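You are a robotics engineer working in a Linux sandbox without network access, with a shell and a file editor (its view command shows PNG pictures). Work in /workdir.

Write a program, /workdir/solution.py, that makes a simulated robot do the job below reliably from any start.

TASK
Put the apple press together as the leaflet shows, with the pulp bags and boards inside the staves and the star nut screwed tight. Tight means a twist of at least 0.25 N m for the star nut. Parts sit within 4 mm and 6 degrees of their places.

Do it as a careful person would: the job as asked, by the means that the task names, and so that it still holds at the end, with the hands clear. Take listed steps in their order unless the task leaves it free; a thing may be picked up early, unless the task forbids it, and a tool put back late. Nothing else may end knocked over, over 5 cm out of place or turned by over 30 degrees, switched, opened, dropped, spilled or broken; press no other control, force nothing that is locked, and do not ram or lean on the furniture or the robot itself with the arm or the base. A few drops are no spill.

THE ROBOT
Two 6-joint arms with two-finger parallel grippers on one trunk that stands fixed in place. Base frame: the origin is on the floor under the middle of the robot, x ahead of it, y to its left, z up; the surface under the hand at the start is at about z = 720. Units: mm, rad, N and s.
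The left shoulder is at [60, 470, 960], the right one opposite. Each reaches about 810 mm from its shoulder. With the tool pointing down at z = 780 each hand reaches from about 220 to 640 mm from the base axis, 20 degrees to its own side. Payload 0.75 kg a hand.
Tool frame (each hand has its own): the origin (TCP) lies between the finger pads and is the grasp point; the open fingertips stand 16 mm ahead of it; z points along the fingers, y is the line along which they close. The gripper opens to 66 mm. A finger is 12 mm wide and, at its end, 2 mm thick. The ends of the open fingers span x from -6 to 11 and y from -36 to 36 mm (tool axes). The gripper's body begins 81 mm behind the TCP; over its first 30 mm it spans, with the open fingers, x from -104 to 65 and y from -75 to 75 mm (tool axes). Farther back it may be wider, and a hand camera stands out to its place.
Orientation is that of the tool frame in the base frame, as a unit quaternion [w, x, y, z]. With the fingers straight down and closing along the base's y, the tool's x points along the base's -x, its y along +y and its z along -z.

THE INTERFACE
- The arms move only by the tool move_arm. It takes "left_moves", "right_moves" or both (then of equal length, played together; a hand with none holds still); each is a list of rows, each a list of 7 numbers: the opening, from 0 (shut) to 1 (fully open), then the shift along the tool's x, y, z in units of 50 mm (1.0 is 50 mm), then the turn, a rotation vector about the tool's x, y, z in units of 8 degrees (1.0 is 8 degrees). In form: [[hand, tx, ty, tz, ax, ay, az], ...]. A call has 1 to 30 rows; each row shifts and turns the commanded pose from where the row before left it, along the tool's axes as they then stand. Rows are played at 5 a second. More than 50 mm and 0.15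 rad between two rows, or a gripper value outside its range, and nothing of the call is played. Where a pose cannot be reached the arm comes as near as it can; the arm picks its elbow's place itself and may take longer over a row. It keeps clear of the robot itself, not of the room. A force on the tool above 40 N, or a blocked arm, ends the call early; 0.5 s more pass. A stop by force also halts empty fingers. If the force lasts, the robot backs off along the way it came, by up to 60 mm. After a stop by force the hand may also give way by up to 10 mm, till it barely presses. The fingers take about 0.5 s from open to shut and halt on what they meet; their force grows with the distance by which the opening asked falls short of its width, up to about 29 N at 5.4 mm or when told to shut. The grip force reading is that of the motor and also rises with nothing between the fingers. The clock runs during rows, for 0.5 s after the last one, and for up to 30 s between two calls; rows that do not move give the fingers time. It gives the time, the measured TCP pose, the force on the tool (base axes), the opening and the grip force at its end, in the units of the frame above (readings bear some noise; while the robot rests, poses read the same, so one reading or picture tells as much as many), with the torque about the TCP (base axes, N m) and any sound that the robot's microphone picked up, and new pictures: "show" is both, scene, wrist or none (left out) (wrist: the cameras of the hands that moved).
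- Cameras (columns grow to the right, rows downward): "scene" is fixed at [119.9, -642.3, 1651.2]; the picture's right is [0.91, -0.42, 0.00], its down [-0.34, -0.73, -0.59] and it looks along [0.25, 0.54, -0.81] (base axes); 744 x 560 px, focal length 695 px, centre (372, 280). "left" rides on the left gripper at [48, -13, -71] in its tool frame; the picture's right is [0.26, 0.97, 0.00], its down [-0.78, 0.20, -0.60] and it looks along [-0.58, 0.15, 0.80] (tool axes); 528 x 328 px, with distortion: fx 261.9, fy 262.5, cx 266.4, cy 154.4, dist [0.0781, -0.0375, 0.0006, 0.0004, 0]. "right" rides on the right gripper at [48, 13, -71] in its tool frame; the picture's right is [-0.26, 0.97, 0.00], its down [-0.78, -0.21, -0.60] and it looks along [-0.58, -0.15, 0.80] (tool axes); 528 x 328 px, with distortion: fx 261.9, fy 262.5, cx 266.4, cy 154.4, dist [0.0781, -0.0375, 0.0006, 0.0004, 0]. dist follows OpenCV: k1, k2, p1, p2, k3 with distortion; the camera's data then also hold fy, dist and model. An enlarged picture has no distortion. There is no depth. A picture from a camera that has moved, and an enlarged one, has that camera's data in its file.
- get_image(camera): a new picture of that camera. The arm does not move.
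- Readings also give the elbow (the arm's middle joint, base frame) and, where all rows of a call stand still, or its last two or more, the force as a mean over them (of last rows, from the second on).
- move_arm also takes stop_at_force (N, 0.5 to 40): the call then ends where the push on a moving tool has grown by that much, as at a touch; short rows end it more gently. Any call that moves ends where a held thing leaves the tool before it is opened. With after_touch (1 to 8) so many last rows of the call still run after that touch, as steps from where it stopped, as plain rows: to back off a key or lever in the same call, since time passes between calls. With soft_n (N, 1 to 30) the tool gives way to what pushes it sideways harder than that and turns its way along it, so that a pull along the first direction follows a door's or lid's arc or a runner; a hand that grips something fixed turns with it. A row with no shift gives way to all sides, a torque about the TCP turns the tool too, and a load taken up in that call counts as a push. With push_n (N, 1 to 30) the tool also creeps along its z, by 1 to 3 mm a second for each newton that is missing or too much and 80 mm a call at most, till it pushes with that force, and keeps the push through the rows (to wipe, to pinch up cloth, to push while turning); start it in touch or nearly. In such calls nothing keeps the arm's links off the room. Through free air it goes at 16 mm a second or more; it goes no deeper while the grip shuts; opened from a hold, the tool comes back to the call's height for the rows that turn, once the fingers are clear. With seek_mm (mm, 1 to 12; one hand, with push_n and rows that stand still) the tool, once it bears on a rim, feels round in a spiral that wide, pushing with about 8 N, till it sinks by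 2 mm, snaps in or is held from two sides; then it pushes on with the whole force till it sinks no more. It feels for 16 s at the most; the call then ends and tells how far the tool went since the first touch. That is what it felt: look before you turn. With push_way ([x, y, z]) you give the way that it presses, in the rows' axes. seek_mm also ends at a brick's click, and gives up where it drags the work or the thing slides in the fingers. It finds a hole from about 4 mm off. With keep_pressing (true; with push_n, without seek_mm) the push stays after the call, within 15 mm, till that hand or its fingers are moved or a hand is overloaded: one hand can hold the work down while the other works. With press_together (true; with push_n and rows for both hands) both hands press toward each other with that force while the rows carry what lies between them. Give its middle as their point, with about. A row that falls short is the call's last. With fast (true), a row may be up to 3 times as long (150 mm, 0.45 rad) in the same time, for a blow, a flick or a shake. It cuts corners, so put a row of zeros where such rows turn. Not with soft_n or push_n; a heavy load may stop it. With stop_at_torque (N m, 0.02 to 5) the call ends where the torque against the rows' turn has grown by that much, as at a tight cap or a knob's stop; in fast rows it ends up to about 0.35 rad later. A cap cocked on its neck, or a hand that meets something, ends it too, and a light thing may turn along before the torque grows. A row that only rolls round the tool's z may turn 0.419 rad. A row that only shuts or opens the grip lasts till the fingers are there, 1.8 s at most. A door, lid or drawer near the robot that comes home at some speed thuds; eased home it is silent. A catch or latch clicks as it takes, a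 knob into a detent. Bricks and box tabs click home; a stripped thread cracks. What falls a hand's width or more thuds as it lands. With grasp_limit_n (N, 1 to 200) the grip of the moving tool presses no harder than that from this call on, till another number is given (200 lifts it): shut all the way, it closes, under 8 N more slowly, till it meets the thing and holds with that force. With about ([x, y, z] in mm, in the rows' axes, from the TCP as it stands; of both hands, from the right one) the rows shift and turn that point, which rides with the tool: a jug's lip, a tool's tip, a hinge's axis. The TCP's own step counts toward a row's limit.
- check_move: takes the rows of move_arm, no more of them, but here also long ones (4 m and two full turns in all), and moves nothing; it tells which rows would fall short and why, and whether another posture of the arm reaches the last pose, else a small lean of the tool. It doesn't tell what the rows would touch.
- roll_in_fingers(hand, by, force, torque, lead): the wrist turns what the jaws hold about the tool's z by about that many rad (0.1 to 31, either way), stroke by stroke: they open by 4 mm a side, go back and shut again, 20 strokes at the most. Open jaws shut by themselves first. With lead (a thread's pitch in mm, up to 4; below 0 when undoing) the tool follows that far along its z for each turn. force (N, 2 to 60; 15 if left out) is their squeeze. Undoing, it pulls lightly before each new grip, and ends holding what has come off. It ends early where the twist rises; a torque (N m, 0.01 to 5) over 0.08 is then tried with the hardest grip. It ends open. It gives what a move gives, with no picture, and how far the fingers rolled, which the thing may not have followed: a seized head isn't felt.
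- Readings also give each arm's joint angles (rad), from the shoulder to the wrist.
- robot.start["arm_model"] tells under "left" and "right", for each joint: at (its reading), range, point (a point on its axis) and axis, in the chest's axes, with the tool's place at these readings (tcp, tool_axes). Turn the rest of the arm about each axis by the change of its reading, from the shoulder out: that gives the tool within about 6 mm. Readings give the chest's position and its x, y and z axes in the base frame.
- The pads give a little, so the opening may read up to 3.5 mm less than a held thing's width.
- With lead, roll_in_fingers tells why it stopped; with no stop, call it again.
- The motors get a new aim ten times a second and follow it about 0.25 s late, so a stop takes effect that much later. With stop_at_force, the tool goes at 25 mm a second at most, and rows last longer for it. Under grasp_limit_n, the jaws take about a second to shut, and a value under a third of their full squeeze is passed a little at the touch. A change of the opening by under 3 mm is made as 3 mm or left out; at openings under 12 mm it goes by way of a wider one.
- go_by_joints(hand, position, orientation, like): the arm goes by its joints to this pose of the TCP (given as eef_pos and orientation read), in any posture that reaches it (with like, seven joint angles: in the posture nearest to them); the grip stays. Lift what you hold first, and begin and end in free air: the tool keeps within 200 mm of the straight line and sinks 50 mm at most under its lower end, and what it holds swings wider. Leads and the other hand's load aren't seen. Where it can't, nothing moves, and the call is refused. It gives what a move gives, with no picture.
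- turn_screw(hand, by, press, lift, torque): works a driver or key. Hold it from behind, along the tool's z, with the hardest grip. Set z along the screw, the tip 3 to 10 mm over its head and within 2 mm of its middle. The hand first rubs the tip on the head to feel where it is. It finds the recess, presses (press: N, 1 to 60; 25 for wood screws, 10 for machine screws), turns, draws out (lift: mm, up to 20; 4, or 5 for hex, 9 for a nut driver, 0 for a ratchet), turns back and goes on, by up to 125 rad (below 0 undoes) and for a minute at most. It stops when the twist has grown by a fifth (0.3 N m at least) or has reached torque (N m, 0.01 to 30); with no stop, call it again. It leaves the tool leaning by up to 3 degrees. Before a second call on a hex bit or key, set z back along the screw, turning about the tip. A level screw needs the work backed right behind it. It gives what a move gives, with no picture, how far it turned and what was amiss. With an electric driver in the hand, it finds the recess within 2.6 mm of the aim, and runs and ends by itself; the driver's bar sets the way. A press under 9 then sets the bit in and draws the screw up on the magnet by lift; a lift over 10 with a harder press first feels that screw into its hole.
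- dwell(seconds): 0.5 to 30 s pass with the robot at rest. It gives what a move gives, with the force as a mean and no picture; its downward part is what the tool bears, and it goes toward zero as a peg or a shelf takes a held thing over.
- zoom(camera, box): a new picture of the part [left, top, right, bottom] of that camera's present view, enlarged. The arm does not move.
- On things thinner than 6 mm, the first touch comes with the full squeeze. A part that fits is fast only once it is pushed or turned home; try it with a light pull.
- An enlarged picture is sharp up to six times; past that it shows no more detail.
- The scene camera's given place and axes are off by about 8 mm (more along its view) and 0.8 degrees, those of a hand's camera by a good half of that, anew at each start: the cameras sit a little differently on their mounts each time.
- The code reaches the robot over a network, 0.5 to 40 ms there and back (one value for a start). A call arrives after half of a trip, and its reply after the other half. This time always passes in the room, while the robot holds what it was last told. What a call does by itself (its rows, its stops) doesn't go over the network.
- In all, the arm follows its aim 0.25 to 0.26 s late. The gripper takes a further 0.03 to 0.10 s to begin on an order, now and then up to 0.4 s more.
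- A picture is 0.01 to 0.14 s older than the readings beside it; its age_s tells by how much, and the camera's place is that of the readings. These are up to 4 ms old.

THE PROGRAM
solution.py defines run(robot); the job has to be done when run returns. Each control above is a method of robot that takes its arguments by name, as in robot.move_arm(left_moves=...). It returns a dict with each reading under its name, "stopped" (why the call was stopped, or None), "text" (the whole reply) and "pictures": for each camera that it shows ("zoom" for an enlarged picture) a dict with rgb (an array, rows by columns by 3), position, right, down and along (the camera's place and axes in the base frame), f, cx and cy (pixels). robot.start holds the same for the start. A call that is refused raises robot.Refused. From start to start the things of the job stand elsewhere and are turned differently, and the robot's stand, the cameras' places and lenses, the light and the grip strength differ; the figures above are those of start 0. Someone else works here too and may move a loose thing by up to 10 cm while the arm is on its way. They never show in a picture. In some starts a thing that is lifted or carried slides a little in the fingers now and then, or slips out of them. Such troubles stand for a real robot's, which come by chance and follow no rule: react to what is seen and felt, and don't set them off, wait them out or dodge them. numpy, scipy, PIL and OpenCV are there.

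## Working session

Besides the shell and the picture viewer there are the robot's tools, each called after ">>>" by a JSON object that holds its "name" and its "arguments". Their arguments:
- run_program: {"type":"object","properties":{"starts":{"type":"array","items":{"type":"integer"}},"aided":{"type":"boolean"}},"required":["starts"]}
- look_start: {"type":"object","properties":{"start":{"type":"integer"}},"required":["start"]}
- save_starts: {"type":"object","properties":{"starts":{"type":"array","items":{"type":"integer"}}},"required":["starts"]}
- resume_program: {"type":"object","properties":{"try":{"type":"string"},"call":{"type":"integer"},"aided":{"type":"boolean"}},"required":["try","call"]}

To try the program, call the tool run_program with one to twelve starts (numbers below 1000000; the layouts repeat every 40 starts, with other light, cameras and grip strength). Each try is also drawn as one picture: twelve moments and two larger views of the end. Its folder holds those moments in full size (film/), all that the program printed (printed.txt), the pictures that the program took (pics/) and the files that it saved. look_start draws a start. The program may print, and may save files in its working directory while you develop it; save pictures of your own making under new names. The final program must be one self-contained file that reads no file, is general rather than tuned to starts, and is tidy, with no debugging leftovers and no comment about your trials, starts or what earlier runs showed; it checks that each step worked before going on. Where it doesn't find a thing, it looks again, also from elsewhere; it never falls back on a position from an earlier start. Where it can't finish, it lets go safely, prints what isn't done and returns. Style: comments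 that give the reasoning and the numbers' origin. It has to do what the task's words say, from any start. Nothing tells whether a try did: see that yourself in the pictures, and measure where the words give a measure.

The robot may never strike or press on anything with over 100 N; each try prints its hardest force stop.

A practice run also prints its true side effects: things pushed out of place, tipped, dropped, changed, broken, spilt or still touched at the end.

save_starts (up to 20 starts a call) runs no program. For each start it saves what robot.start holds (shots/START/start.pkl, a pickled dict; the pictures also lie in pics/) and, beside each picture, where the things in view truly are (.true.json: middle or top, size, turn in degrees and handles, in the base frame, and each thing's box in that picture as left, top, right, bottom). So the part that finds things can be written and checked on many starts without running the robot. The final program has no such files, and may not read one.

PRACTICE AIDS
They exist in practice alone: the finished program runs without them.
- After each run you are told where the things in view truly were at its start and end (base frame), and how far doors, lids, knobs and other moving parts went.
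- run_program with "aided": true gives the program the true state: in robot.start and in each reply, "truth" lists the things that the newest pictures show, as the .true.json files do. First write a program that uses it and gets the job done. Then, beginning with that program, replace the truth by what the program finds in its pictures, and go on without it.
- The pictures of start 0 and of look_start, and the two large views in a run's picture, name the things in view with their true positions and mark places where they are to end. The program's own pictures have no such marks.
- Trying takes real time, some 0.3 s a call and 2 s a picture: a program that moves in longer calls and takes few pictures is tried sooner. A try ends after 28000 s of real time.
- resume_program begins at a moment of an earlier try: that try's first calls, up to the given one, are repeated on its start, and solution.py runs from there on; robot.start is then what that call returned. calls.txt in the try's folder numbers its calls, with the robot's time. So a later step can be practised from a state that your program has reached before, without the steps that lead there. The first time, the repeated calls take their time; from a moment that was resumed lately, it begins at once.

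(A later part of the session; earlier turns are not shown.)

```bash
cd /workdir && cat src/p50_arm.py src/p60_cell.py
```

```text
# -------------------------------------------------------------------- arms

COUNT = 2 * math.pi / 4096      # the joints' readings come in these steps
# How far the links may truly stand from the readings: for good (rad), by their weight (rad per N m),
# changing as the arm moves (rad), and all together (mm).  These make up the "some millimetres and
# 2 to 6 degrees" of the robot's description.
OFFSET_DOUBT = np.radians([1.2, 1.0, 1.0, 3.0, 2.2, 3.0])
SAG_DOUBT = np.radians([0, 0.03, 0.04, 0.35, 0.25, 0])
PLAY_DOUBT = np.array([0.7, 0.8, 0.9, 1.5, 1.5, 1.5]) * 1e-3
BASE_DOUBT = np.array([3.5, 3.5, 3.0])
# How far a joint stops short of its command (rad), measured by moving each way in free air: friction,
# the friction that comes with the load (per N m), and the give under the load (per N m).
FRICTION = np.array([2.0, 4.0, 8.0, 4.0, 4.0, 2.0]) * 1e-3
LOAD_FRICTION = np.array([0, 1.25, 0, 0, 0, 0]) * 1e-3
DROOP = np.array([0, 2.5, 1.8, 9.0, 9.0, 0]) * 1e-3
STICKINESS = np.array([100, 900, 500, 80, 80, 30])      # mm of miss that a rad of each joint's correction is worth
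ROW_MM, ROW_RAD = 50.0, rad(8)      # the units of a row


class Interrupted(Exception):
    """A move was ended early by the robot."""


def read_joints(reply, name):
    return np.round(np.delete(reply[name + "_joint angles"], 2) / COUNT) * COUNT


def eased(length):
    """Fractions of a way of `length` full rows, one for each row, starting and ending slowly."""
    n = 1
    while True:
        k = np.arange(n)
        steps = np.minimum(1, np.minimum((k + 1) / 2.5, (n - k) / 3.5))
        if steps.sum() >= length:
            return np.cumsum(steps) / steps.sum()
        n += 1


class Arm:
    """One arm: where it truly is, and how to bring it to a true pose in spite of its soft joints."""

    def __init__(self, robot, belief, name):
        self.robot, self.belief, self.name = robot, belief, name
        self.sign = 1 if name == "right" else -1
        self.errors = np.zeros(27)          # offset, sag, play and rounding of each joint; shift of the whole arm
        self.doubt = np.r_[OFFSET_DOUBT, SAG_DOUBT, PLAY_DOUBT, [0.3 * COUNT] * 6, BASE_DOUBT]
        self.block = belief.join(self, self.doubt)
        self.reading = self.aim = self.goal = read_joints(robot.start, name)
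        self.command = forward(self.sign, self.aim)
        self.width, self.opening = robot.start[name + "_width"], FULL_OPENING
        self.reply, self.load, self.cached = robot.start, None, None
        self.way = np.zeros(6)              # -1 to 1: which way each joint last went
        self.trim = np.zeros((2, 6))        # what the lag was lately seen to be beyond the above, each way
        self.camera = Camera(belief, name, robot.start["pictures"][name], self)

    # Where it is.

    def correct(self, d):
        self.errors = self.errors + d
        self.cached = None

    def bend(self, q):
        """True joint angles less their readings, near the posture q."""
        offset, sag, play = self.errors[:18].reshape(3, 6)
        return offset + sag * weight_torques(self.sign, q) + play

    def frames_at(self, q):
        return [shift(*self.errors[24:]) @ F for F in link_frames(self.sign, q)]

    def tool_at(self, q):
        return shift(*self.errors[24:]) @ forward(self.sign, q)

    def joints_for(self, T):
        return inverse(self.sign, shift(*-self.errors[24:]) @ T)

    def state(self):
        if self.cached is None:
            q = self.reading + self.bend(self.reading) + self.errors[18:24]
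            self.cached = q, self.tool_at(q)
        return self.cached

    @property
    def q(self):
        return self.state()[0]

    @property
    def tool(self):
        return self.state()[1]

    def twist(self):
        """How the tool's motion about the base origin depends on the errors."""
        J = joint_twists(self.sign, self.q)
        A = np.zeros((6, len(self.belief.P)))
        A[:, self.block] = np.hstack([J, J * weight_torques(self.sign, self.reading), J, J, np.eye(6, 3)])
        return A

    def arrive(self, reading):
        """Take new joint readings; what was learnt of play and rounding fades with the way gone."""
        travel = np.abs(reading - self.reading)
        keep = np.r_[np.ones(12), np.exp(-(travel + 0.1 * travel.sum()) / 0.5), [travel.sum() < 1e-9] * 6, 1, 1, 1]
        self.belief.fade(self.block, keep, self.doubt)
        self.errors = self.errors * keep
        self.reading, self.cached = reading, None

    def solids(self, q=None, opening=None):
        return arm_solids(self.frames_at(self.q if q is None else q), self.width if opening is None else opening)

    # How it is moved.

    def lag(self, q, way):
        load = weight_torques(self.sign, q)
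        usual = way * (FRICTION + LOAD_FRICTION * np.abs(load)) - DROOP * load
        return usual + self.trim[0] * (1 - way) / 2 + self.trim[1] * (1 + way) / 2

    def take(self, reply):
        self.reply, self.width = reply, reply[self.name + "_width"]
        self.arrive(read_joints(reply, self.name))

    def anchor(self):
        """Rows count from the commanded pose, which no reading tells; go_by_joints sets it outright."""
        self.way = np.zeros(6)
        self.aim = self.reading + self.lag(self.reading, self.way)
        T = self.command = forward(self.sign, self.aim)
        x, y, z, w = Rotation.from_matrix(T[:3, :3]).as_quat().tolist()
        self.take(self.robot.go_by_joints(hand=self.name, position=T[:3, 3].tolist(), orientation=[w, x, y, z],
                                          like=np.insert(self.aim, 2, 0).tolist()))
        self.goal = self.reading

    def rows_to(self, aim):
        """Rows that take the command to these joint angles.  They count to three decimals only."""
        mm, deg = apart(self.command, forward(self.sign, aim))
        n = max(1, math.ceil(mm / 48), math.ceil(deg / 8.3))
        rows = []
        for B in forward(self.sign, np.linspace(self.aim, aim, n + 1)[1:]):
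            step = inv(self.command) @ B
            row = np.round(np.r_[step[:3, 3] / ROW_MM, rotvec(step) / ROW_RAD], 3)
            self.command = moved(self.command, row * np.repeat([ROW_MM, ROW_RAD], 3))
            rows.append([self.opening / FULL_OPENING] + row.tolist())
        self.aim = aim
        return rows

    def rows_through(self, path):
        """Rows for true joint angles, one set a row; each command leads by the joint's expected lag."""
        rows = []
        for q in path:
            goal = q - self.bend(q)
            self.way = np.clip(self.way + (goal - self.goal) / 1e-3, -1, 1)
            self.goal = goal
            rows += self.rows_to(goal + self.lag(goal, self.way))
        return rows

    def send(self, rows, **options):
        for k in range(0, len(rows), 30):
            self.take(self.robot.move_arm(**{self.name + "_moves": rows[k:k + 30]}, **options))
            if self.reply["stopped"]:
                why = self.reply["stopped"]
                self.anchor()
                raise Interrupted(why)

    def follow(self, path, gain=0.5, **options):
        """Go through true joint angles.  That share (`gain`) of the lag left over is allowed for from then on."""
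        gone = np.ptp([self.goal + self.bend(self.goal)] + list(path), axis=0) > 4e-3
        self.send(self.rows_through(path), **options)
        miss = np.clip(self.goal - self.reading, -0.012, 0.012) * gone
        for side, way in zip(self.trim, (-1, 1)):
            side += gain * miss * np.where(self.way * way > 0, 1, 0.3)

    def leg(self, q0, q1, speed=1.0):
        """Joint angles, a row apart, straight from q0 to q1."""
        frames = forward(self.sign, np.linspace(q0, q1, 7))
        steps = np.array([apart(a, b) for a, b in zip(frames, frames[1:])]).max(0) * 6
        length = max(steps[0] / 44, steps[1] / 7.8, np.abs(q1 - q0).max() / 0.16)
        return list(q0 + eased(length / speed)[:, None] * (q1 - q0))

    def line(self, A, B, speed=1.0):
        """Joint angles, a row apart, that take the tool straight from pose A to pose B."""
        mm, deg = apart(A, B)
        d = difference(B, A)
        return list(self.joints_for(np.array([nudged(A, d * s) for s in eased(max(mm / 44, deg / 7.8) / speed)])))

    def glide(self, *poses, speed=0.5, **options):
        """Take the tool straight through these poses."""
        poses = [self.tool_at(self.goal + self.bend(self.goal))] + list(poses)
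        self.follow([q for A, B in zip(poses, poses[1:]) for q in self.line(A, B, speed)], **options)

    def inch(self, T, point, way, short, within):
        """Go along `way` (a unit vector) till the tool is `short` mm before the pose T, a step to a call.

        `point` (tool axes) is kept within so many mm of its line.  The joints stick and slip by about three
        counts, the shoulder and the elbow by far more where they turn back.  So these two only ever go on, and
        the light joints take out what each reading shows to be amiss.  Returns whether that worked.
        """
        across = np.eye(3) - np.outer(way, way)
        for _ in range(24):
            at = self.tool @ shift(*point)
            miss = difference(T @ shift(*point), at)
            left, aside = miss[:3] @ way - short, np.linalg.norm(across @ miss[:3])
            if left < 0.8 and aside < within:
                return True
            step = np.clip(left - 3 * max(aside - within, 0), 0, max(2.0, left / 2.5))
            J = adjoint(shift(*-at[:3, 3])) @ joint_twists(self.sign, self.q)
            W = np.block([[across + 0.3 * np.outer(way, way), np.zeros((3, 3))], [np.zeros((3, 3)), 35 * np.eye(3)]])
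            miss[:3] = across @ miss[:3]
            change = (np.linalg.solve(J, np.r_[step * way, 0, 0, 0])
                      + 0.7 * np.linalg.solve(J.T @ W @ W @ J + np.diag(STICKINESS ** 2), J.T @ W @ W @ miss))
            self.send(self.rows_to(self.aim + change))
            self.goal = self.reading
            self.way = np.clip(self.way + change / 2e-3, -1, 1)
        return False

    def set_opening(self, mm, **options):
        self.opening = min(mm, FULL_OPENING)
        self.send(self.rows_to(self.aim), **options)


# ------------------------------------------------------------ the work cell

class Stuck(Exception):
    """A step could not be done; the text says which."""


TABLE_TOP = Solid(box(-400, 1400, -1200, 1200, TABLE - 100, TABLE))
STAND = Solid(box(-400, 170, -620, 620, 0, 835))            # what the arms are bolted to
# Till the things are found, all the room that they and the leaflet could fill is kept out of.
UNEXPLORED = [Solid(box(200, 1400, -800, 800, TABLE, TABLE + SPINDLE_TOP + 15)),
              Solid(box(580, 1400, -500, 500, TABLE, TABLE + 330))]
HOME = np.array([0.0, -0.65, 2.1, 0.0, 1.45, 0.0])           # drawn in over the stand, out of the other arm's way


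def reachable(q, margin=0.0):
    return ((q > Q_LOW + margin) & (q < Q_HIGH - margin)).all(-1)


def effort(q0, q1):
    """About the seconds that a move between two postures takes."""
    return (np.abs(q1 - q0) * [2.5, 2.5, 2.0, 1.3, 1.3, 1.3]).max(-1)


class Cell:
    """The robot and what it believes to be around it: looking, and moving without touching anything."""

    def __init__(self, robot):
        self.robot, self.belief = robot, Belief()
        self.arms = [Arm(robot, self.belief, name) for name in ("left", "right")]
        self.scene = Camera(self.belief, "scene", robot.start["pictures"]["scene"])
        self.things, self.unexplored = [], UNEXPLORED
        self.random = np.random.default_rng(0)

    def other(self, arm):
        return self.arms[arm is self.arms[0]]

    def add(self, kind, T, doubt):
        self.things.append(Thing(self.belief, kind, T, doubt))
        return self.things[-1]

    def all_of(self, kind):
        return [t for t in self.things if t.kind is kind]

    # Moving.

    def obstacles(self, arm, but=(), other_arm=True):
        """All that this arm and its load must not touch."""
        pairs = [(s, np.eye(4)) for s in [TABLE_TOP, STAND] + self.unexplored]
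        for thing in self.things:
            if thing not in but and (thing.holder is None or (other_arm and thing.holder is not arm)):
                pairs += thing.solids()
        return Placed(pairs + (self.other(arm).solids() if other_arm else []))

    def moving(self, arm, q):
        solids = arm.solids(q)
        return Placed(solids + (arm.load.solids(solids[-5][1] @ arm.load.local) if arm.load else []))

    def route(self, arm, q0, q1, margin=18.0):
        """Postures that lead from q0 to q1 by straight, free legs: the quickest of some detours, or None."""
        obstacles = self.obstacles(arm)
        gaps = [self.moving(arm, q).gap(obstacles, margin) for q in (q0, q1)]

        def free(a, b):
            n = int(effort(a, b) / 0.07) + 1
            for k in sorted(range(1, n + 1), key=lambda k: -(k & -k)):       # coarse to fine
                q = a + (b - a) * k / n
                # Where an end lies closer to something than the margin, the way may too, near that end.
                need = min([margin] + [g - 1.5 + 25 * effort(q, end) for g, end in zip(gaps, (q0, q1))])
                if self.moving(arm, q).gap(obstacles, margin) < need:
                    return False
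            return True

        lift = np.array([0, -1, 0, 0, 0, 0])
        ways = [[]] + [[(q0 + q1) / 2 + h * lift] for h in (0.1, 0.2, 0.35, 0.5)]
        ways += [[q0 + h * lift, q1 + h * lift] for h in (0.1, 0.2, 0.35, 0.55)]
        ways += [[q0 + (q1 - q0) * s + self.random.normal(size=6) * [0.3, 0.25, 0.3, 0.4, 0.4, 0.4] + 0.2 * lift
                  for s in shares] for shares in [(0.5,), (0.1, 0.9)] * 40]
        ways = [[q0] + way + [q1] for way in ways if all(reachable(q) for q in way)]
        for way in sorted(ways, key=lambda w: sum(effort(a, b) + 0.5 for a, b in zip(w, w[1:]))):
            if all(free(a, b) for a, b in zip(way, way[1:])):
                return way
        return None

    def path_to(self, arm, q, start=None):
        """Rows' worth of postures to q; the other arm draws back first if it is in the way."""
        start = arm.q if start is None else start
        way, other = self.route(arm, start, q), self.other(arm)
        if way is None and other.load is None and effort(other.q, HOME) > 0.2:
            self.go(other, HOME)
            way = self.route(arm, start, q)
        way = way or self.route(arm, start, q, 8.0)
        if way is None:
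            raise Stuck(f"the {arm.name} arm finds no free way")
        return [p for a, b in zip(way, way[1:]) for p in arm.leg(a, b, 0.8 if arm.load else 1.0)]

    def go(self, arm, q):
        arm.follow(self.path_to(arm, q))

    # Looking.

    def robot_solids(self):
        solids = self.arms[0].solids() + self.arms[1].solids() + [(STAND, np.eye(4))]
        return solids + [(LIMBS[0], a.frames_at(a.q)[0]) for a in self.arms]

    def bodies(self, but=()):
        return [(t.kind.mesh, t.T) for t in self.things if t not in but and t.kind is not MAT]

    def picture(self, camera, points=None, border=12.0):
        """A new picture, enlarged (six times at most) to these points and `border` mm round them."""
        low, high = np.zeros(2), camera.size.astype(float)
        if points is not None:
            seen = apply(inv(camera.T), points)
            seen = seen[seen[:, 2] > 20]
            if len(seen):
                uv = seen[:, :2] / seen[:, 2:] * camera.f + camera.centre
                pad = border * camera.f / np.median(seen[:, 2])
                low, high = np.clip(uv.min(0) - pad, 0, high), np.clip(uv.max(0) + pad, 0, high)
        size = camera.size * np.clip(((high - low) / camera.size).max(), 1 / 6, 1)
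        corner = np.clip((low + high - size) / 2, 0, camera.size - size)
        reply = self.robot.zoom(camera=camera.name, box=np.round(np.r_[corner, corner + size]).astype(int).tolist())
        return Picture(camera, reply["pictures"]["zoom"], self.robot_solids())

    def fit(self, thing, pictures):
        return Fit(thing, pictures, self.bodies(but=[thing]))

    def in_sight(self, T, camera, points, bodies):
        """The share of the points that this camera would see from pose T."""
        view = inv(T)
        seen = apply(view, points)
        uv = seen[:, :2] / np.maximum(seen[:, 2:], 1) * camera.f + camera.centre
        inside = (seen[:, 2] > 40) & ((uv > 12) & (uv < camera.size - 12)).all(1)
        return np.mean(inside & ~hidden(seen, [(body, view @ at) for body, at in bodies]))

    def viewpoint(self, arm, points, distance, elevation=(35, 88), cost=None, share=0.8, but=(), avoid=None,
                  screens=None):
        """A free posture whose camera sees the points from within these distances (mm) and elevations (deg)."""
        n, camera = 1500, arm.camera
        azimuth, up = self.random.uniform(-math.pi, math.pi, n), np.radians(self.random.uniform(*elevation, n))
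        along = -np.c_[np.cos(up) * np.cos(azimuth), np.cos(up) * np.sin(azimuth), np.sin(up)]
        right = np.cross(along, self.random.normal(size=(n, 3)))
        right /= np.linalg.norm(right, axis=1, keepdims=True)
        T = np.tile(np.eye(4), (n, 1, 1))
        T[:, :3, :3] = np.stack([right, np.cross(along, right), along], 2)
        T[:, :3, 3] = np.mean(points, 0) - along * self.random.uniform(*distance, (n, 1))
        # The fingers stand in the picture's lower part, so the points are put above its middle.
        T = T @ turn(X, rad(-6 if arm.width > 50 else -21))
        q = arm.joints_for(T @ inv(camera.mount))
        T, q = T[reachable(q, 0.1)], q[reachable(q, 0.1)]
        costs = effort(arm.q, q) + (cost(T, q) if cost else 0)
        obstacles = self.obstacles(arm)
        bodies = self.bodies(but) + (screens or self.other(arm).solids()) + [(STAND, np.eye(4))]
        for k in np.argsort(costs)[:150]:
            solids = self.moving(arm, q[k])
            if (solids.gap(obstacles, 25) >= 25 and (avoid is None or solids.gap(avoid, 45) >= 45)
                    and self.in_sight(T[k], camera, points, bodies + solids.pairs[:2]) >= share):
                return q[k]
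        return None
```

```bash
cd /workdir && cat src/p65_search.py src/p70_grasps.py src/p75_hands.py
```

```text
# --------------------------------------------------------------- searching

def unhidden(picture, points, bodies=()):
    """Which points (base axes) a picture shows, not behind the robot or these bodies."""
    view = inv(picture.T)
    seen = apply(view, points)
    shown = picture.shows(seen)
    shown[shown] = ~hidden(seen[shown], [(b, view @ T) for b, T in picture.robot_solids + list(bodies)])
    return shown


def sketch(picture, mesh, T):
    """A few points of a mesh's edges as a picture would show them, relative to the mesh's middle."""
    C = inv(picture.T) @ T
    index, outer = mesh.edges_from(inv(C)[:3, 3])
    points, outward = apply(C, mesh.points[index]), mesh.outward[index] @ C[:3, :3].T
    uv = picture.pixels(points)
    along = picture.pixels(points + 0.1 * mesh.tangents[index] @ C[:3, :3].T) - uv
    weights = np.cumsum(np.linalg.norm(along, axis=1) * mesh.lengths[index] * np.where(outer, 1.0, 0.5))
    count = int(30 + mesh.radius / 2)
    some = np.searchsorted(weights, (np.arange(count) + 0.5) / count * weights[-1])
    middle = picture.pixels(apply(C, mesh.middle))
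    return (uv[some] - middle, direction_bins(along[some, ::-1] * [-1, 1]),
            picture.pixels(points[some] - 3 * outward[some]) - middle,
            picture.pixels((points + 5 * outward)[some[outer[some]]]) - middle)


def search(kind, pictures, region, level, count, rests=None):
    """The likeliest poses of a thing that lies at about this level in (x from, to, y from, to), best first.

    Wherever the pictures show its colour, its edges are laid over them in every way that it can lie.
    """
    mesh, found = kind.mesh, []
    step = max(4.0, mesh.radius / 25)
    grid = np.stack(np.meshgrid(np.arange(*region[:2], step), np.arange(*region[2:], step)), -1).reshape(-1, 2)
    for rest, period in rests or kind.rests:
        places = np.c_[grid, np.full(len(grid), level + apply(rest, mesh.middle)[2])]
        shown = np.array([unhidden(p, places) for p in pictures])
        pixels = np.array([p.pixels(apply(inv(p.T), places)) for p in pictures], np.float32)
        px_per_mm = [p.f / np.linalg.norm(places[s] - p.T[:3, 3], axis=1).mean() if s.any() else 1
                     for p, s in zip(pictures, shown)]
        coloured = np.array([cv2.blur(p.colour_map(kind.colour), (int(1.6 * mesh.radius * k) + 1,) * 2)[p.whole(uv)]
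                             for p, uv, k in zip(pictures, pixels, px_per_mm)]) > 0.16
        worth = np.flatnonzero((coloured & shown).sum(0) > 0.65 * shown.sum(0))
        turns = math.ceil(period * mesh.radius / (1.9 * step))
        ways = [turn(Z, period * k / turns) @ rest for k in range(turns)]
        # Within a tile the thing looks the same but for a shift.
        tiles = np.unique(grid[worth] // (20 * step), axis=0, return_inverse=True)[1].ravel()
        for tile in np.unique(tiles):
            here = worth[tiles == tile]
            merit, views = np.zeros((turns, len(here))), np.full(len(here), 0.6)
            centre = shift(*grid[here].mean(0), level)
            for v in np.argsort(-shown[:, here].mean(1) * np.minimum(px_per_mm, 1.2))[:5]:
                if shown[v, here].any():
                    p, at, seen = pictures[v], pixels[v, here][:, None], shown[v, here]
                    edges = p.edge_maps(min((2, 4, 7), key=lambda b: abs(b - 0.75 * step * px_per_mm[v])))
                    colour = p.colour_map(kind.colour)
                    views += seen
                    for k, way in enumerate(ways):
                        uv, bins, within, without = sketch(p, mesh, centre @ way)
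                        merit[k] += seen * (edges[(bins, *p.whole(at + uv))].mean(1)
                                            + 0.4 * colour[p.whole(at + within)].mean(1)
                                            - 0.15 * colour[p.whole(at + without)].mean(1))
            merit /= views
            for i in np.argsort(-merit.max(0))[:6]:
                found.append((merit[:, i].max(), shift(*grid[here[i]], level) @ ways[merit[:, i].argmax()], id(rest)))
    kept = []
    for merit, T, rest in sorted(found, key=lambda f: -f[0]):
        if len(kept) < count and all(r != rest or apart(T @ shift(*mesh.middle), K @ shift(*mesh.middle))[0]
                                     > 0.3 * mesh.radius for K, r in kept):
            kept.append((T, rest))
    return [T for T, _ in kept]


# ------------------------------------------------------------------ grasps

PAD = np.array([3.0, 0.0, 10.0])    # the middle of the finger pads, in the tool's axes
BACK = 42.0                         # mm that the open hand comes in and draws off along its fingers


class Grasps:
    """The ways to pinch a kind of thing, and the turns after which the thing is the same as before.

    Each of `lines` is (point between the pads, closing direction, width, cost).  The hand comes from above,
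    leaning about the closing direction by each of `tilts` (degrees), and either way round.
    """

    def __init__(self, kind, lines, tilts, period):
        self.symmetries = np.array([turn(Z, rad(a)) for a in range(0, 360, period)])
        body, rows = Placed([(s, np.eye(4)) for s in kind.solids]), []
        for point, closing, width, cost in lines:
            for tilt in tilts:
                ahead = rot(closing * rad(tilt)) @ -Z
                for y in (closing, -closing):
                    R = np.c_[np.cross(y, ahead), y, ahead]
                    G = pose(point - R @ PAD, R)
                    if Placed(hand_solids(G, width)[2:]).gap(body, 6) >= 6:
                        rows.append((G, width, cost))
        self.poses, self.widths, self.costs = (np.array(column) for column in zip(*rows))


def half_round_lines(r, flat, z):
    """From flat to round face.  The spindle stands at the flat's middle, so the finger has to go in beside it."""
    lines = []
    for x in (0, 11, -11, 16, -16, 21, -21):
        top = math.sqrt(r * r - max(abs(x) - 3, 0) ** 2)
        lines.append(((x, (top + flat) / 2, z), Y, top - flat, abs(x) / 20))
    return lines


TILTS = range(-80, 81, 8)
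GRASPS = {
    STAVE: Grasps(STAVE, [((0, 0, STAVE_LENGTH - 8), X, 10, 0), ((0, 0, STAVE_LENGTH - 8), Y, 22, 0.8)], TILTS, 180),
    BAG: Grasps(BAG, half_round_lines(50, 9, 76), TILTS, 360),
    BOARD: Grasps(BOARD, half_round_lines(52, 8, 10.5), TILTS, 360),
    BLOCK: Grasps(BLOCK, [((0, 0, 21), X, 56, 0)], TILTS, 15),
    WASHER: Grasps(WASHER, [((0, 0, 8.5), X, 42, 0)], TILTS, 15),
    NUT: Grasps(NUT, [((0, 0, 22), Y, 43, 0), ((0, 0, 22), X, 56, 0.6)], TILTS, 60),
    HOOP: Grasps(HOOP, [((66, 0, 35), X, 7, 0)], TILTS, 180)}


def strain(q, tools):
    """What speaks against postures: a leaning hand, and joints near their ends or the arm near its full stretch."""
    tilt = np.arccos(np.clip(-tools[..., 2, 2], -1, 1))
    room = np.minimum(q - Q_LOW, Q_HIGH - q)
    cost = 0.5 * tilt ** 2 + (np.maximum(0, 1 - room / [0.2, 0.2, 0.4, 0.4, 0.3, 0.3]) ** 2).sum(-1)
    return np.where(reachable(q, 0.03), cost, np.inf)


class Berth:
    """A pose at which a thing is taken or left, and what each grasp of each arm would cost there.

    `way` are the shifts (base axes) that lead the held thing from there into free air, and `room` is how far
    each open finger stands off the thing.
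    """

    def __init__(self, cell, thing, T, way, room):
        self.cell, self.thing, self.T, self.way, self.room = cell, thing, T, [shift(*w) for w in way], room
        self.grasps = GRASPS[thing.kind]
        self.tools = (T @ self.grasps.symmetries)[:, None] @ self.grasps.poses
        self.known = {}

    def survey(self, arm):
        """Postures and their strain for every symmetry and grasp, heedless of obstacles."""
        if arm not in self.known:
            tools = np.array([self.tools, self.tools @ shift(z=-BACK)] + [w @ self.tools for w in self.way])
            q = arm.joints_for(tools)
            steady = np.abs(q - q[0]).max((0, 3)) < 1.0
            cost = strain(q, tools)
            self.known[arm] = (q, np.where(steady, (cost[0] + cost.max(0)) / 2, np.inf),
                               self.cell.obstacles(arm, but=[self.thing], other_arm=False))
        return self.known[arm]

    def least(self, arm):
        """For each grasp, what it costs at the very least."""
        return self.survey(arm)[1].min(0)

    def cost(self, arm, k):
        """What grasp k costs with the obstacles in mind, and the symmetry to use."""
        if (arm, k) not in self.known:
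            q, strains, obstacles = self.survey(arm)
            width, best = self.grasps.widths[k], (np.inf, 0)
            for s in np.argsort(strains[:, k]):
                if strains[s, k] >= best[0]:
                    break
                fingers = 6.0
                for n, posture in enumerate(q[:, s, k]):
                    solids = arm.solids(posture, min(width + 2 * self.room, FULL_OPENING) if n < 2 else width)
                    fingers = Placed(solids[:2]).gap(obstacles, fingers)
                    if fingers < 1 or Placed(solids[2:]).gap(obstacles, 10) < 10:
                        break
                else:
                    best = min(best, (strains[s, k] + 1.5 * (1 - fingers / 6) ** 2, s))
            self.known[arm, k] = best
        return self.known[arm, k]


class Transfer:
    """The cheapest way for one arm to bring a thing from one berth to another with a single grasp."""

    def __init__(self, arm, source, target, bound=np.inf):
        self.arm, self.source, self.target, self.cost = arm, source, target, np.inf
        grasps = source.grasps
        least = source.least(arm) + target.least(arm) + grasps.costs
        for k in np.argsort(least):
            if least[k] >= min(self.cost, bound):
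                break
            there, end = target.cost(arm, k)
            if there < np.inf:
                here, start = source.cost(arm, k)
                if here + there + grasps.costs[k] < self.cost:
                    self.cost, self.width = here + there + grasps.costs[k], grasps.widths[k]
                    # The tool's pose in the thing's axes, and the thing's pose when it is put down.
                    self.grasp = grasps.symmetries[start] @ grasps.poses[k]
                    self.goal = target.T @ grasps.symmetries[end] @ inv(grasps.symmetries[start])


# ---------------------------------------------------------------- handling

class Lost(Exception):
    """The thing is not where it was thought to be, on the table or in the hand."""


class Hands(Survey):
    """Taking things up and putting them down, under the eyes of all three cameras."""

    def __init__(self, robot):
        super().__init__(robot)
        self.sighted = {}       # each camera's pose when it was last corrected by the pan

    def sees(self, camera, thing):
        return self.in_sight(camera.T, camera, samples(thing), self.bodies(but=[thing]) + self.robot_solids())

    def look(self, thing, cameras=None, border=14.0):
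        """Fit a thing in new pictures from those cameras that have it in sight; believe it if it is plain."""
        cameras = cameras or [self.scene] + [a.camera for a in self.arms]
        pictures = []
        for camera in cameras:
            if self.sees(camera, thing) > 0.25:
                if camera not in self.sighted or apart(camera.T, self.sighted[camera])[0] > 10:
                    if self.sees(camera, self.pan) > 0.2 and self.sight_pan(
                            [self.picture(camera, apply(self.pan.T, PAN_POINTS))]):
                        self.sighted[camera] = camera.T
                pictures.append(self.picture(camera, samples(thing), border))
        if not pictures:
            return False
        fit = self.fit(thing, pictures)
        if fit.likeness > 0.28:
            fit.accept()
        return fit.likeness > 0.28

    def watch(self, arm, points, postures, but=()):
        """Have the other hand's camera on these points, well clear of this arm in all these postures."""
        other = self.other(arm)
        avoid = Placed([s for q in postures for s in self.moving(arm, q).pairs])
        bodies = self.bodies(but) + arm.solids(postures[0])
        if (np.linalg.norm(other.camera.T[:3, 3] - points.mean(0)) < 430
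                and self.moving(other, other.q).gap(avoid, 40) >= 40
                and self.in_sight(other.camera.T, other.camera, points, bodies + other.solids()[:2]) > 0.6):
            return
        for share, far in ((0.8, 360), (0.6, 450), (0.4, 600)):
            q = self.viewpoint(other, points, (220, far), (8, 55), None, share, but, avoid, arm.solids(postures[0]))
            if q is not None:
                return self.go(other, q)
        self.go(other, HOME)

    def bring(self, arm, tool, onward, point, within, tries=4):
        """Home in till a point that rides with the tool is so near its place.  tool() gives the pose wanted."""
        for _ in range(tries):
            T = tool()
            miss = apply(arm.tool, point) - apply(T, point)
            if np.linalg.norm(miss * [1, 1, 0.4]) < within:
                break
            arm.home_in(T, onward @ T)
        return miss

    def take(self, thing, transfer):
        arm, berth = transfer.arm, transfer.source
        opening = min(transfer.width + 2 * berth.room, FULL_OPENING)
        q = arm.joints_for(thing.T @ transfer.grasp @ shift(z=-BACK))
        if self.moving(arm, q).gap(Placed(self.other(arm).solids()), 50) < 50:
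            self.go(self.other(arm), HOME)
        # Wide open, the fingers leave the hand's camera its view.
        self.go(arm, q)
        before = thing.T
        thing.loosen(spread((1.5, 1.5, 0.3), (0.3, 0.3, 1)), shift(*thing.kind.mesh.middle))
        if not self.look(thing, [arm.camera]):
            raise Lost()
        arm.opening = opening
        tool = thing.T @ transfer.grasp
        arm.glide(tool @ shift(z=-BACK + 1), tool)
        ahead = tool @ shift(z=10) @ inv(tool)
        self.bring(arm, lambda: tool, ahead, PAD, 1.3, 3)
        arm.set_opening(0)
        arm.send(arm.rows_to(arm.aim) * 2)
        self.hold(arm, thing)
        arm.glide(*[w @ arm.tool for w in berth.way], speed=0.35)

    def hold(self, arm, thing):
        """The pads centre the thing and turn it square to them; along them it may be anywhere near."""
        arm.load = thing
        thing.put(thing.T, spread(0, 0), arm)
        thing.loosen(spread((2, 1.2, 2), (1.5, 3, 1.5)), inv(thing.local) @ shift(*PAD))

    def release(self, arm, opening):
        thing = arm.load
        thing.put(thing.T, spread(1.5, 1.5))
        arm.load = None
        arm.set_opening(opening)
        arm.glide(arm.tool @ shift(z=-BACK), gain=0)
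        arm.opening = FULL_OPENING
```

```bash
cd /workdir && cat src/p72_survey.py
```

```text
# ------------------------------------------------------------------ survey

WORK_AREA = np.array([190, 740, -680, 600])     # x from, to, y from, to: the table as far as an arm reaches
# Round the rim and on the spindle's top; a camera that has these in view sees the whole pan.
PAN_POINTS = np.r_[ring(circle(92, 8), 46), [[0, 0, SPINDLE_TOP]]]
SPOUT_POINTS = np.array([[0, -99, 30], [0, -104, 28], [0, -109, 24]])
PAN_DOUBT = spread((25, 25, 0.3), (0.03, 0.03, 5))      # it stands flat on the table
LIKE_ENOUGH = 0.33      # close up, parts come to a likeness of 0.45 to 0.8, and grain and shadows to under 0.25


def samples(thing, T=None):
    """Some points all over a thing's surface, a little outside it."""
    mesh = thing.kind.mesh
    some = slice(None, None, len(mesh.points) // 40 + 1)
    return apply(thing.T if T is None else T, mesh.points[some] + 0.5 * mesh.outward[some])


def centre(thing):
    return apply(thing.T, thing.kind.mesh.middle)


class Survey(Cell):
    """Finding the pan, calibrating on it, and finding everything else."""

    def __init__(self, robot):
        super().__init__(robot)
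        self.pan = None
        self.probe = Thing(self.belief, PAN, np.eye(4), spread(1, 1))      # stands in for candidates

    def nearest_arm(self, point):
        return min(self.arms, key=lambda arm: np.linalg.norm(point - shoulder(arm.sign)))

    def weigh(self, kind, T, doubt, pictures):
        """Fit a candidate: its likeness and its pose."""
        self.probe.kind = kind
        self.probe.put(T, doubt)
        fit = Fit(self.probe, pictures, self.bodies())
        return fit.likeness, fit.T

    # The pan is fixed to the table, and is the landmark for everything else.

    def find_pan(self):
        for arm in sorted(self.arms, key=lambda a: abs(a.tool[1, 3])):
            self.go(arm, HOME)
        for x, y in ((430, -30), (430, -30), (400, -220), (400, 160), (560, -30)):
            arm = self.arms[y < 0] if abs(y) > 100 else self.arms[self.random.integers(2)]
            q = self.viewpoint(arm, np.array([[x, y, TABLE + 40]]), (380, 430), (62, 88))
            if q is not None:
                self.go(arm, q)
                pictures = [self.picture(arm.camera)]
                weighed = [self.weigh(PAN, T, spread((6, 6, 0.3), (0.03, 0.03, 8)), pictures)
                           for T in search(PAN, pictures, WORK_AREA, TABLE, 5)]
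                value, T = max(weighed, key=lambda w: w[0], default=(0, None))
                if value > LIKE_ENOUGH:
                    self.pan = self.add(PAN, shift(*T[:2, 3], TABLE) @ turn(Z, heading(T)), PAN_DOUBT)
                    return
        raise Stuck("the pan was not found")

    def calibrate(self):
        """Show the pan to each hand's camera from all sorts of postures."""
        views = []
        for arm in sorted(self.arms, key=lambda a: -effort(a.q, HOME)):
            been = [arm.q]

            def sameness(_, q):
                distance = np.min([np.linalg.norm((q - b) * [2, 2, 2, 1, 1.5, 0.7], axis=1) for b in been], 0)
                return -2.5 * np.minimum(distance, 1.8)

            for elevation in ((65, 88), (50, 70), (30, 50), (55, 80), (30, 50), (40, 60)):
                points = apply(self.pan.T, PAN_POINTS)
                q = self.viewpoint(arm, points, (240, 380), elevation, sameness, 0.75)
                if q is not None:
                    self.go(arm, q)
                    been.append(q)
                    views.append((self.picture(arm.camera, points, 35), [a.reading for a in self.arms]))
                    self.sight_pan([views[-1][0]])
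            self.go(arm, HOME)
        # The first fits began degrees off, where errors do not add up linearly.  So all are done again.
        now = [a.reading for a in self.arms]
        for owner in self.arms + [a.camera for a in self.arms]:
            self.belief.restart(owner.block, np.diag(owner.doubt ** 2))
        self.pan.put(self.pan.T, PAN_DOUBT)
        good = []
        for picture, readings in views + [(None, now)]:
            for arm, reading in zip(self.arms, readings):
                arm.arrive(reading)
            if picture and self.sight_pan([picture]):
                good.append(picture.freeze())
        if any(sum(p.camera is a.camera for p in good) < 3 for a in self.arms):
            raise Stuck("the arms could not be calibrated on the pan")
        self.find_spout(good)

    def sight_pan(self, pictures):
        """Correct cameras and arms by the pan, where these pictures show enough of it."""
        fit = self.fit(self.pan, pictures)
        good = fit.amount > 40 and fit.likeness > 0.3 and fit.surprise < 9
        if good:
            fit.accept()
        return good

    def find_spout(self, pictures):
        """Turn the pan's frame by whole pockets till its -y is where something red sticks out from the rim."""
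        ways = [self.pan.T @ turn(Z, rad(30 * k)) for k in range(12)]
        red = []
        for T in ways:
            points = apply(T, SPOUT_POINTS)
            red.append(np.mean([0] + [v for p in pictures for v in p.colour_map("red")[
                p.whole(p.pixels(apply(inv(p.T), points)))][self.outside_pan(p, points)]]))
        order = np.argsort(red)
        if red[order[-1]] < red[order[-2]] + 0.15:
            raise Stuck("the pan's spout was not made out")
        self.pan.relabel(turn(Z, rad(30 * order[-1])))

    def outside_pan(self, picture, points):
        """Which points a picture shows against something else than the pan."""
        eye = picture.T[:3, 3]
        beyond = points + (points - eye) * ((points[:, 2] - TABLE - 10) / (eye[2] - points[:, 2]))[:, None]
        return unhidden(picture, beyond, self.bodies())

    # The loose things.

    def cover(self, region, times):
        """Wide pictures, frozen, that show each place in a region so many times."""
        places = np.stack(np.meshgrid(np.arange(*region[:2], 45.0), np.arange(*region[2:], 45.0), TABLE + 25),
                          -1).reshape(-1, 3)
        places = places[np.linalg.norm(places - centre(self.pan), axis=1) > 110]
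        lacking, pictures, eyes = np.full(len(places), float(times)), [], [np.zeros(3)]
        near = np.linalg.norm(places[:, None] - places, axis=2) < 130

        def sameness(T, _):
            return -np.minimum(np.min([np.linalg.norm(T[:, :3, 3] - e, axis=1) for e in eyes], 0), 150) / 100

        for arm in sorted(self.arms, key=lambda a: -effort(a.q, HOME)):
            mine = np.array([self.nearest_arm(p) is arm for p in places])
            for _ in range(3 * times):
                worst = np.argmax(near @ (lacking * mine))
                if near[worst] @ (lacking * mine) < 5:
                    break
                some = near[worst] & (lacking > 0)
                q = self.viewpoint(arm, places[some], (300, 420), (48, 85), sameness, 0.7)
                if q is None:
                    lacking[some] *= 0.4
                    continue
                self.go(arm, q)
                pictures.append(self.picture(arm.camera))
                self.sight_pan(pictures[-1:])
                eyes.append(pictures[-1].freeze().T[:3, 3])
                seen = unhidden(pictures[-1], places, self.bodies()) & (np.linalg.norm(places - eyes[-1], axis=1) < 540)
                lacking = np.maximum(lacking - seen, 0)
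        return pictures

    def candidates(self, kind, pictures, region, count, level=(TABLE + BOARD_TOP) / 2):
        """Places in frozen pictures where a thing of this kind may be, as (likeness, pose), the surest first."""
        weighed = []
        for T in search(kind, pictures, region, level, count):
            middle = apply(T, kind.mesh.middle)
            near = [p for p in pictures if unhidden(p, middle[None], self.bodies())[0]]
            near = sorted(near, key=lambda p: np.linalg.norm(p.T[:3, 3] - middle) / p.f)[:4]
            if near:
                doubt = spread((6, 6, 0.5), (0.1, 0.1, 2)) if kind in (RACK, MAT, LEAFLET) else spread(4, 4)
                value, T = self.weigh(kind, T, doubt, near)
                weighed.append((value * (0.7 if len(near) == 1 else 1), T))
        return sorted(weighed, key=lambda w: -w[0])

    def vacant(self, kind, T):
        """Whether a thing could be at T without lying in another."""
        others = Placed([s for t in self.things if t.kind not in (MAT, TRAY) for s in t.solids()])
        return Placed([(s, T) for s in kind.solids]).gap(others, 0) > -5

    def confirm(self, things):
        """Look closely at each thing from two directions.  Those that prove not to be there are returned."""
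        looks = {t: [] for t in things}      # (direction, whether it was seen)

        def undecided():
            return [t for t in things if sum(ok for _, ok in looks[t]) < 2 and sum(not ok for _, ok in looks[t]) < 2]

        def novelty(thing, eyes):
            ways = eyes - centre(thing)
            ways = ways / np.linalg.norm(ways, axis=-1, keepdims=True)
            return np.min([np.linalg.norm(ways - way, axis=-1) for way, _ in looks[thing] + [(-Z, True)]], 0)

        while undecided():
            target = min(undecided(), key=lambda t: min(np.linalg.norm(centre(t) - a.tool[:3, 3]) for a in self.arms))
            arm, q = self.nearest_arm(centre(target)), None
            for share, far in ((0.9, 320), (0.6, 450)):
                q = q if q is not None else self.viewpoint(
                    arm, samples(target), (190, far), (35, 85),
                    lambda T, _: -4 * np.minimum(novelty(target, T[:, :3, 3]), 0.6), share, but=[target])
            if q is None:
                looks[target].append((Z, False))
                continue
            self.go(arm, q)
            eye = arm.camera.T[:3, 3]
            for thing in undecided():
                bodies = self.bodies(but=[thing]) + self.robot_solids()
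                if thing is target or (novelty(thing, eye) > 0.4 and np.linalg.norm(eye - centre(thing)) < 400 and
                                       self.in_sight(arm.camera.T, arm.camera, samples(thing), bodies) > 0.9):
                    pictures = [self.picture(arm.camera, samples(thing), 22)]
                    fit = self.fit(thing, pictures)
                    if thing.kind is HOOP and fit.likeness > LIKE_ENOUGH:
                        self.find_lugs(thing, fit)
                        fit = self.fit(thing, pictures)
                    looks[thing].append((unit(eye - centre(thing)), fit.likeness > LIKE_ENOUGH))
                    if fit.likeness > LIKE_ENOUGH:
                        fit.accept()
        false = [t for t in things if sum(ok for _, ok in looks[t]) < 2]
        for thing in things:
            if thing not in false:
                self.ground(thing)
        return false

    def ground(self, thing):
        """Where a thing seems to lie flat on the table or a work board, believe that it does."""
        T, bottom = thing.T, apply(thing.T, thing.kind.mesh.corners)[:, 2].min()
        for rest, _ in thing.kind.rests:
            tipped = np.cross(T[:3, :3] @ rest[2, :3], Z)
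            x, y, z = centre(thing)
            z -= apply(rest, thing.kind.mesh.middle)[2]
            level = TABLE if z < (TABLE + BOARD_TOP) / 2 else BOARD_TOP
            if np.linalg.norm(tipped) < rad(2.5) and abs(z - level) < 4 and abs(bottom - level) < 5:
                A = np.array([[0, 0, 1, y, -x, 0], [0, 0, 0, 1, 0, 0], [0, 0, 0, 0, 1, 0]]) @ thing.twist()
                H = np.diag(1 / np.square([0.4, rad(0.4), rad(0.4)]))
                return self.belief.learn(A, np.zeros((3, 3)), H, H @ [level - z, *tipped[:2]])

    def find_lugs(self, hoop, fit):
        """The band fits equally well at any turn and outweighs the lugs, so they are sought by themselves."""
        lugs, turns = Mesh(*LUGS), np.radians(np.arange(-90, 90, 2.0))
        support = np.zeros(len(turns))
        for picture, d in zip(fit.pictures, fit.delta.reshape(-1, 7)):
            for k, angle in enumerate(turns):
                o = Outline(picture, lugs, moved(fit.start, d) @ turn(Z, angle), picture.robot_solids)
                edges = picture.edge_maps(2)[(direction_bins(o.normals), *picture.whole(o.uv))]
                red = picture.colour_map("red")[picture.whole(o.within)]
                support[k] += o.weights @ (edges + 0.3 * red) / (o.weights.sum() + 10)
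        best = turns[np.argmax(support + 0.02 * (turns == 0))]
        if abs(best) > rad(3):
            hoop.relabel(turn(Z, best))
            hoop.loosen(spread(0, (0, 0, 2)), np.eye(4))

    def hunt(self, things, pictures, region):
        """Find these things in frozen pictures, and make sure of each.  Returns those that were not found."""
        self.things = [t for t in self.things if t not in things]
        kinds = dict.fromkeys(t.kind for t in things)
        places = {k: [T for value, T in self.candidates(k, pictures, region, 3 + 3 * sum(t.kind is k for t in things))
                      if value > 0.15] for k in kinds}
        missing = list(things)
        for _ in range(4):
            tried = []
            for thing in missing:
                places[thing.kind] = [T for T in places[thing.kind] if self.vacant(thing.kind, T)]
                if places[thing.kind]:
                    thing.put(places[thing.kind].pop(0), spread(4, 4))
                    self.things.append(thing)
                    tried.append(thing)
            if not tried:
                break
            false = self.confirm(tried)
            self.things = [t for t in self.things if t not in false]
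            missing = [t for t in missing if t not in self.things]
        return missing

    def find_leaflet(self):
        """It stands behind the pan, higher than anything else."""
        x, y = self.pan.T[:2, 3]
        pictures = []
        for arm in self.arms * 2:
            q = self.viewpoint(arm, np.array([[x + 250, y, TABLE + 110]]), (430, 600), (25, 55),
                               lambda T, _: -3 * T[:, 0, 2])
            if q is not None:
                self.go(arm, q)
                pictures.append(self.picture(arm.camera).freeze())
                self.go(arm, HOME)
            if len(pictures) > 1:
                for value, T in self.candidates(LEAFLET, pictures, (x + 150, x + 480, y - 300, y + 300), 4, TABLE)[:1]:
                    if value > LIKE_ENOUGH:
                        self.add(LEAFLET, T, spread(2, 1))
                        self.unexplored = UNEXPLORED[:1]
                        return
        raise Stuck("the leaflet was not found")

    def find_boards(self, pictures):
        """The bare work board, and the one with the staves.  Returns whether both are known now."""
        if not self.all_of(TRAY):
            for value, T in self.candidates(RACK, pictures, WORK_AREA, 4, BOARD_TOP)[:1]:
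                if value > 0.25:
                    self.add_rack(T, pictures)
        if self.all_of(TRAY) and not self.all_of(MAT):
            y = self.pan.T[1, 3]
            beyond = (WORK_AREA[2], y) if centre(self.all_of(TRAY)[0])[1] > y else (y, WORK_AREA[3])
            for value, T in self.candidates(MAT, pictures, (*WORK_AREA[:2], *beyond), 6, TABLE)[:1]:
                if value > 0.3:
                    self.add(MAT, T, spread(2, 1))
        return bool(self.all_of(MAT))

    def add_rack(self, T, pictures):
        def wooden(T):
            points = apply(T, ring(rectangle(100, 200) + [170, 0], 0))
            return np.mean([0] + [v for p in pictures for v in p.colour_map("beech")[
                p.whole(p.pixels(apply(inv(p.T), points)))][unhidden(p, points)]])

        # Shifted by one socket it would fit nearly as well, so those places are weighed too.
        near = sorted(pictures, key=lambda p: -unhidden(p, apply(T, RACK.mesh.corners)).sum())[:4]
        T = max((self.weigh(RACK, T @ shift(x, y), spread((2, 2, 0.5), (0.1, 0.1, 1)), near)
                 for x, y in ((0, 0), (0, 44), (0, -44), (62, 0), (-62, 0))), key=lambda w: w[0])[1]
        # Its board goes on for 250 mm on one side of the staves.
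        T = max((T, T @ turn(Z, math.pi)), key=wooden)
        self.add(TRAY, T, spread(1, 0.5))
        for socket in SOCKETS:
            self.add(STAVE, T @ socket, spread((1.5, 1.5, 1), (1, 1, 2)))

    def survey(self):
        self.find_pan()
        self.calibrate()
        self.find_leaflet()
        missing = [Thing(self.belief, kind, np.eye(4), spread(1, 1))
                   for kind in (HOOP, BAG, BAG, BLOCK, NUT, WASHER, BOARD, BOARD)]
        x, y = self.pan.T[:2, 3]
        # The parts are laid out within an arm's length of the pan; failing that, the whole table is searched.
        for region in (np.clip([x - 220, x + 200, y - 480, y + 440], WORK_AREA[[0, 0, 2, 2]], WORK_AREA[[1, 1, 3, 3]]),
                       WORK_AREA, WORK_AREA):
            pictures = self.cover(region, 3)
            complete = self.find_boards(pictures)
            missing = self.hunt(missing, pictures, WORK_AREA)
            if complete and not missing:
                self.unexplored = []
                return
        lost = [t.kind.name for t in missing] + [k.name for k in (TRAY, MAT) if not self.all_of(k)]
        raise Stuck("not found: " + ", ".join(lost))
```

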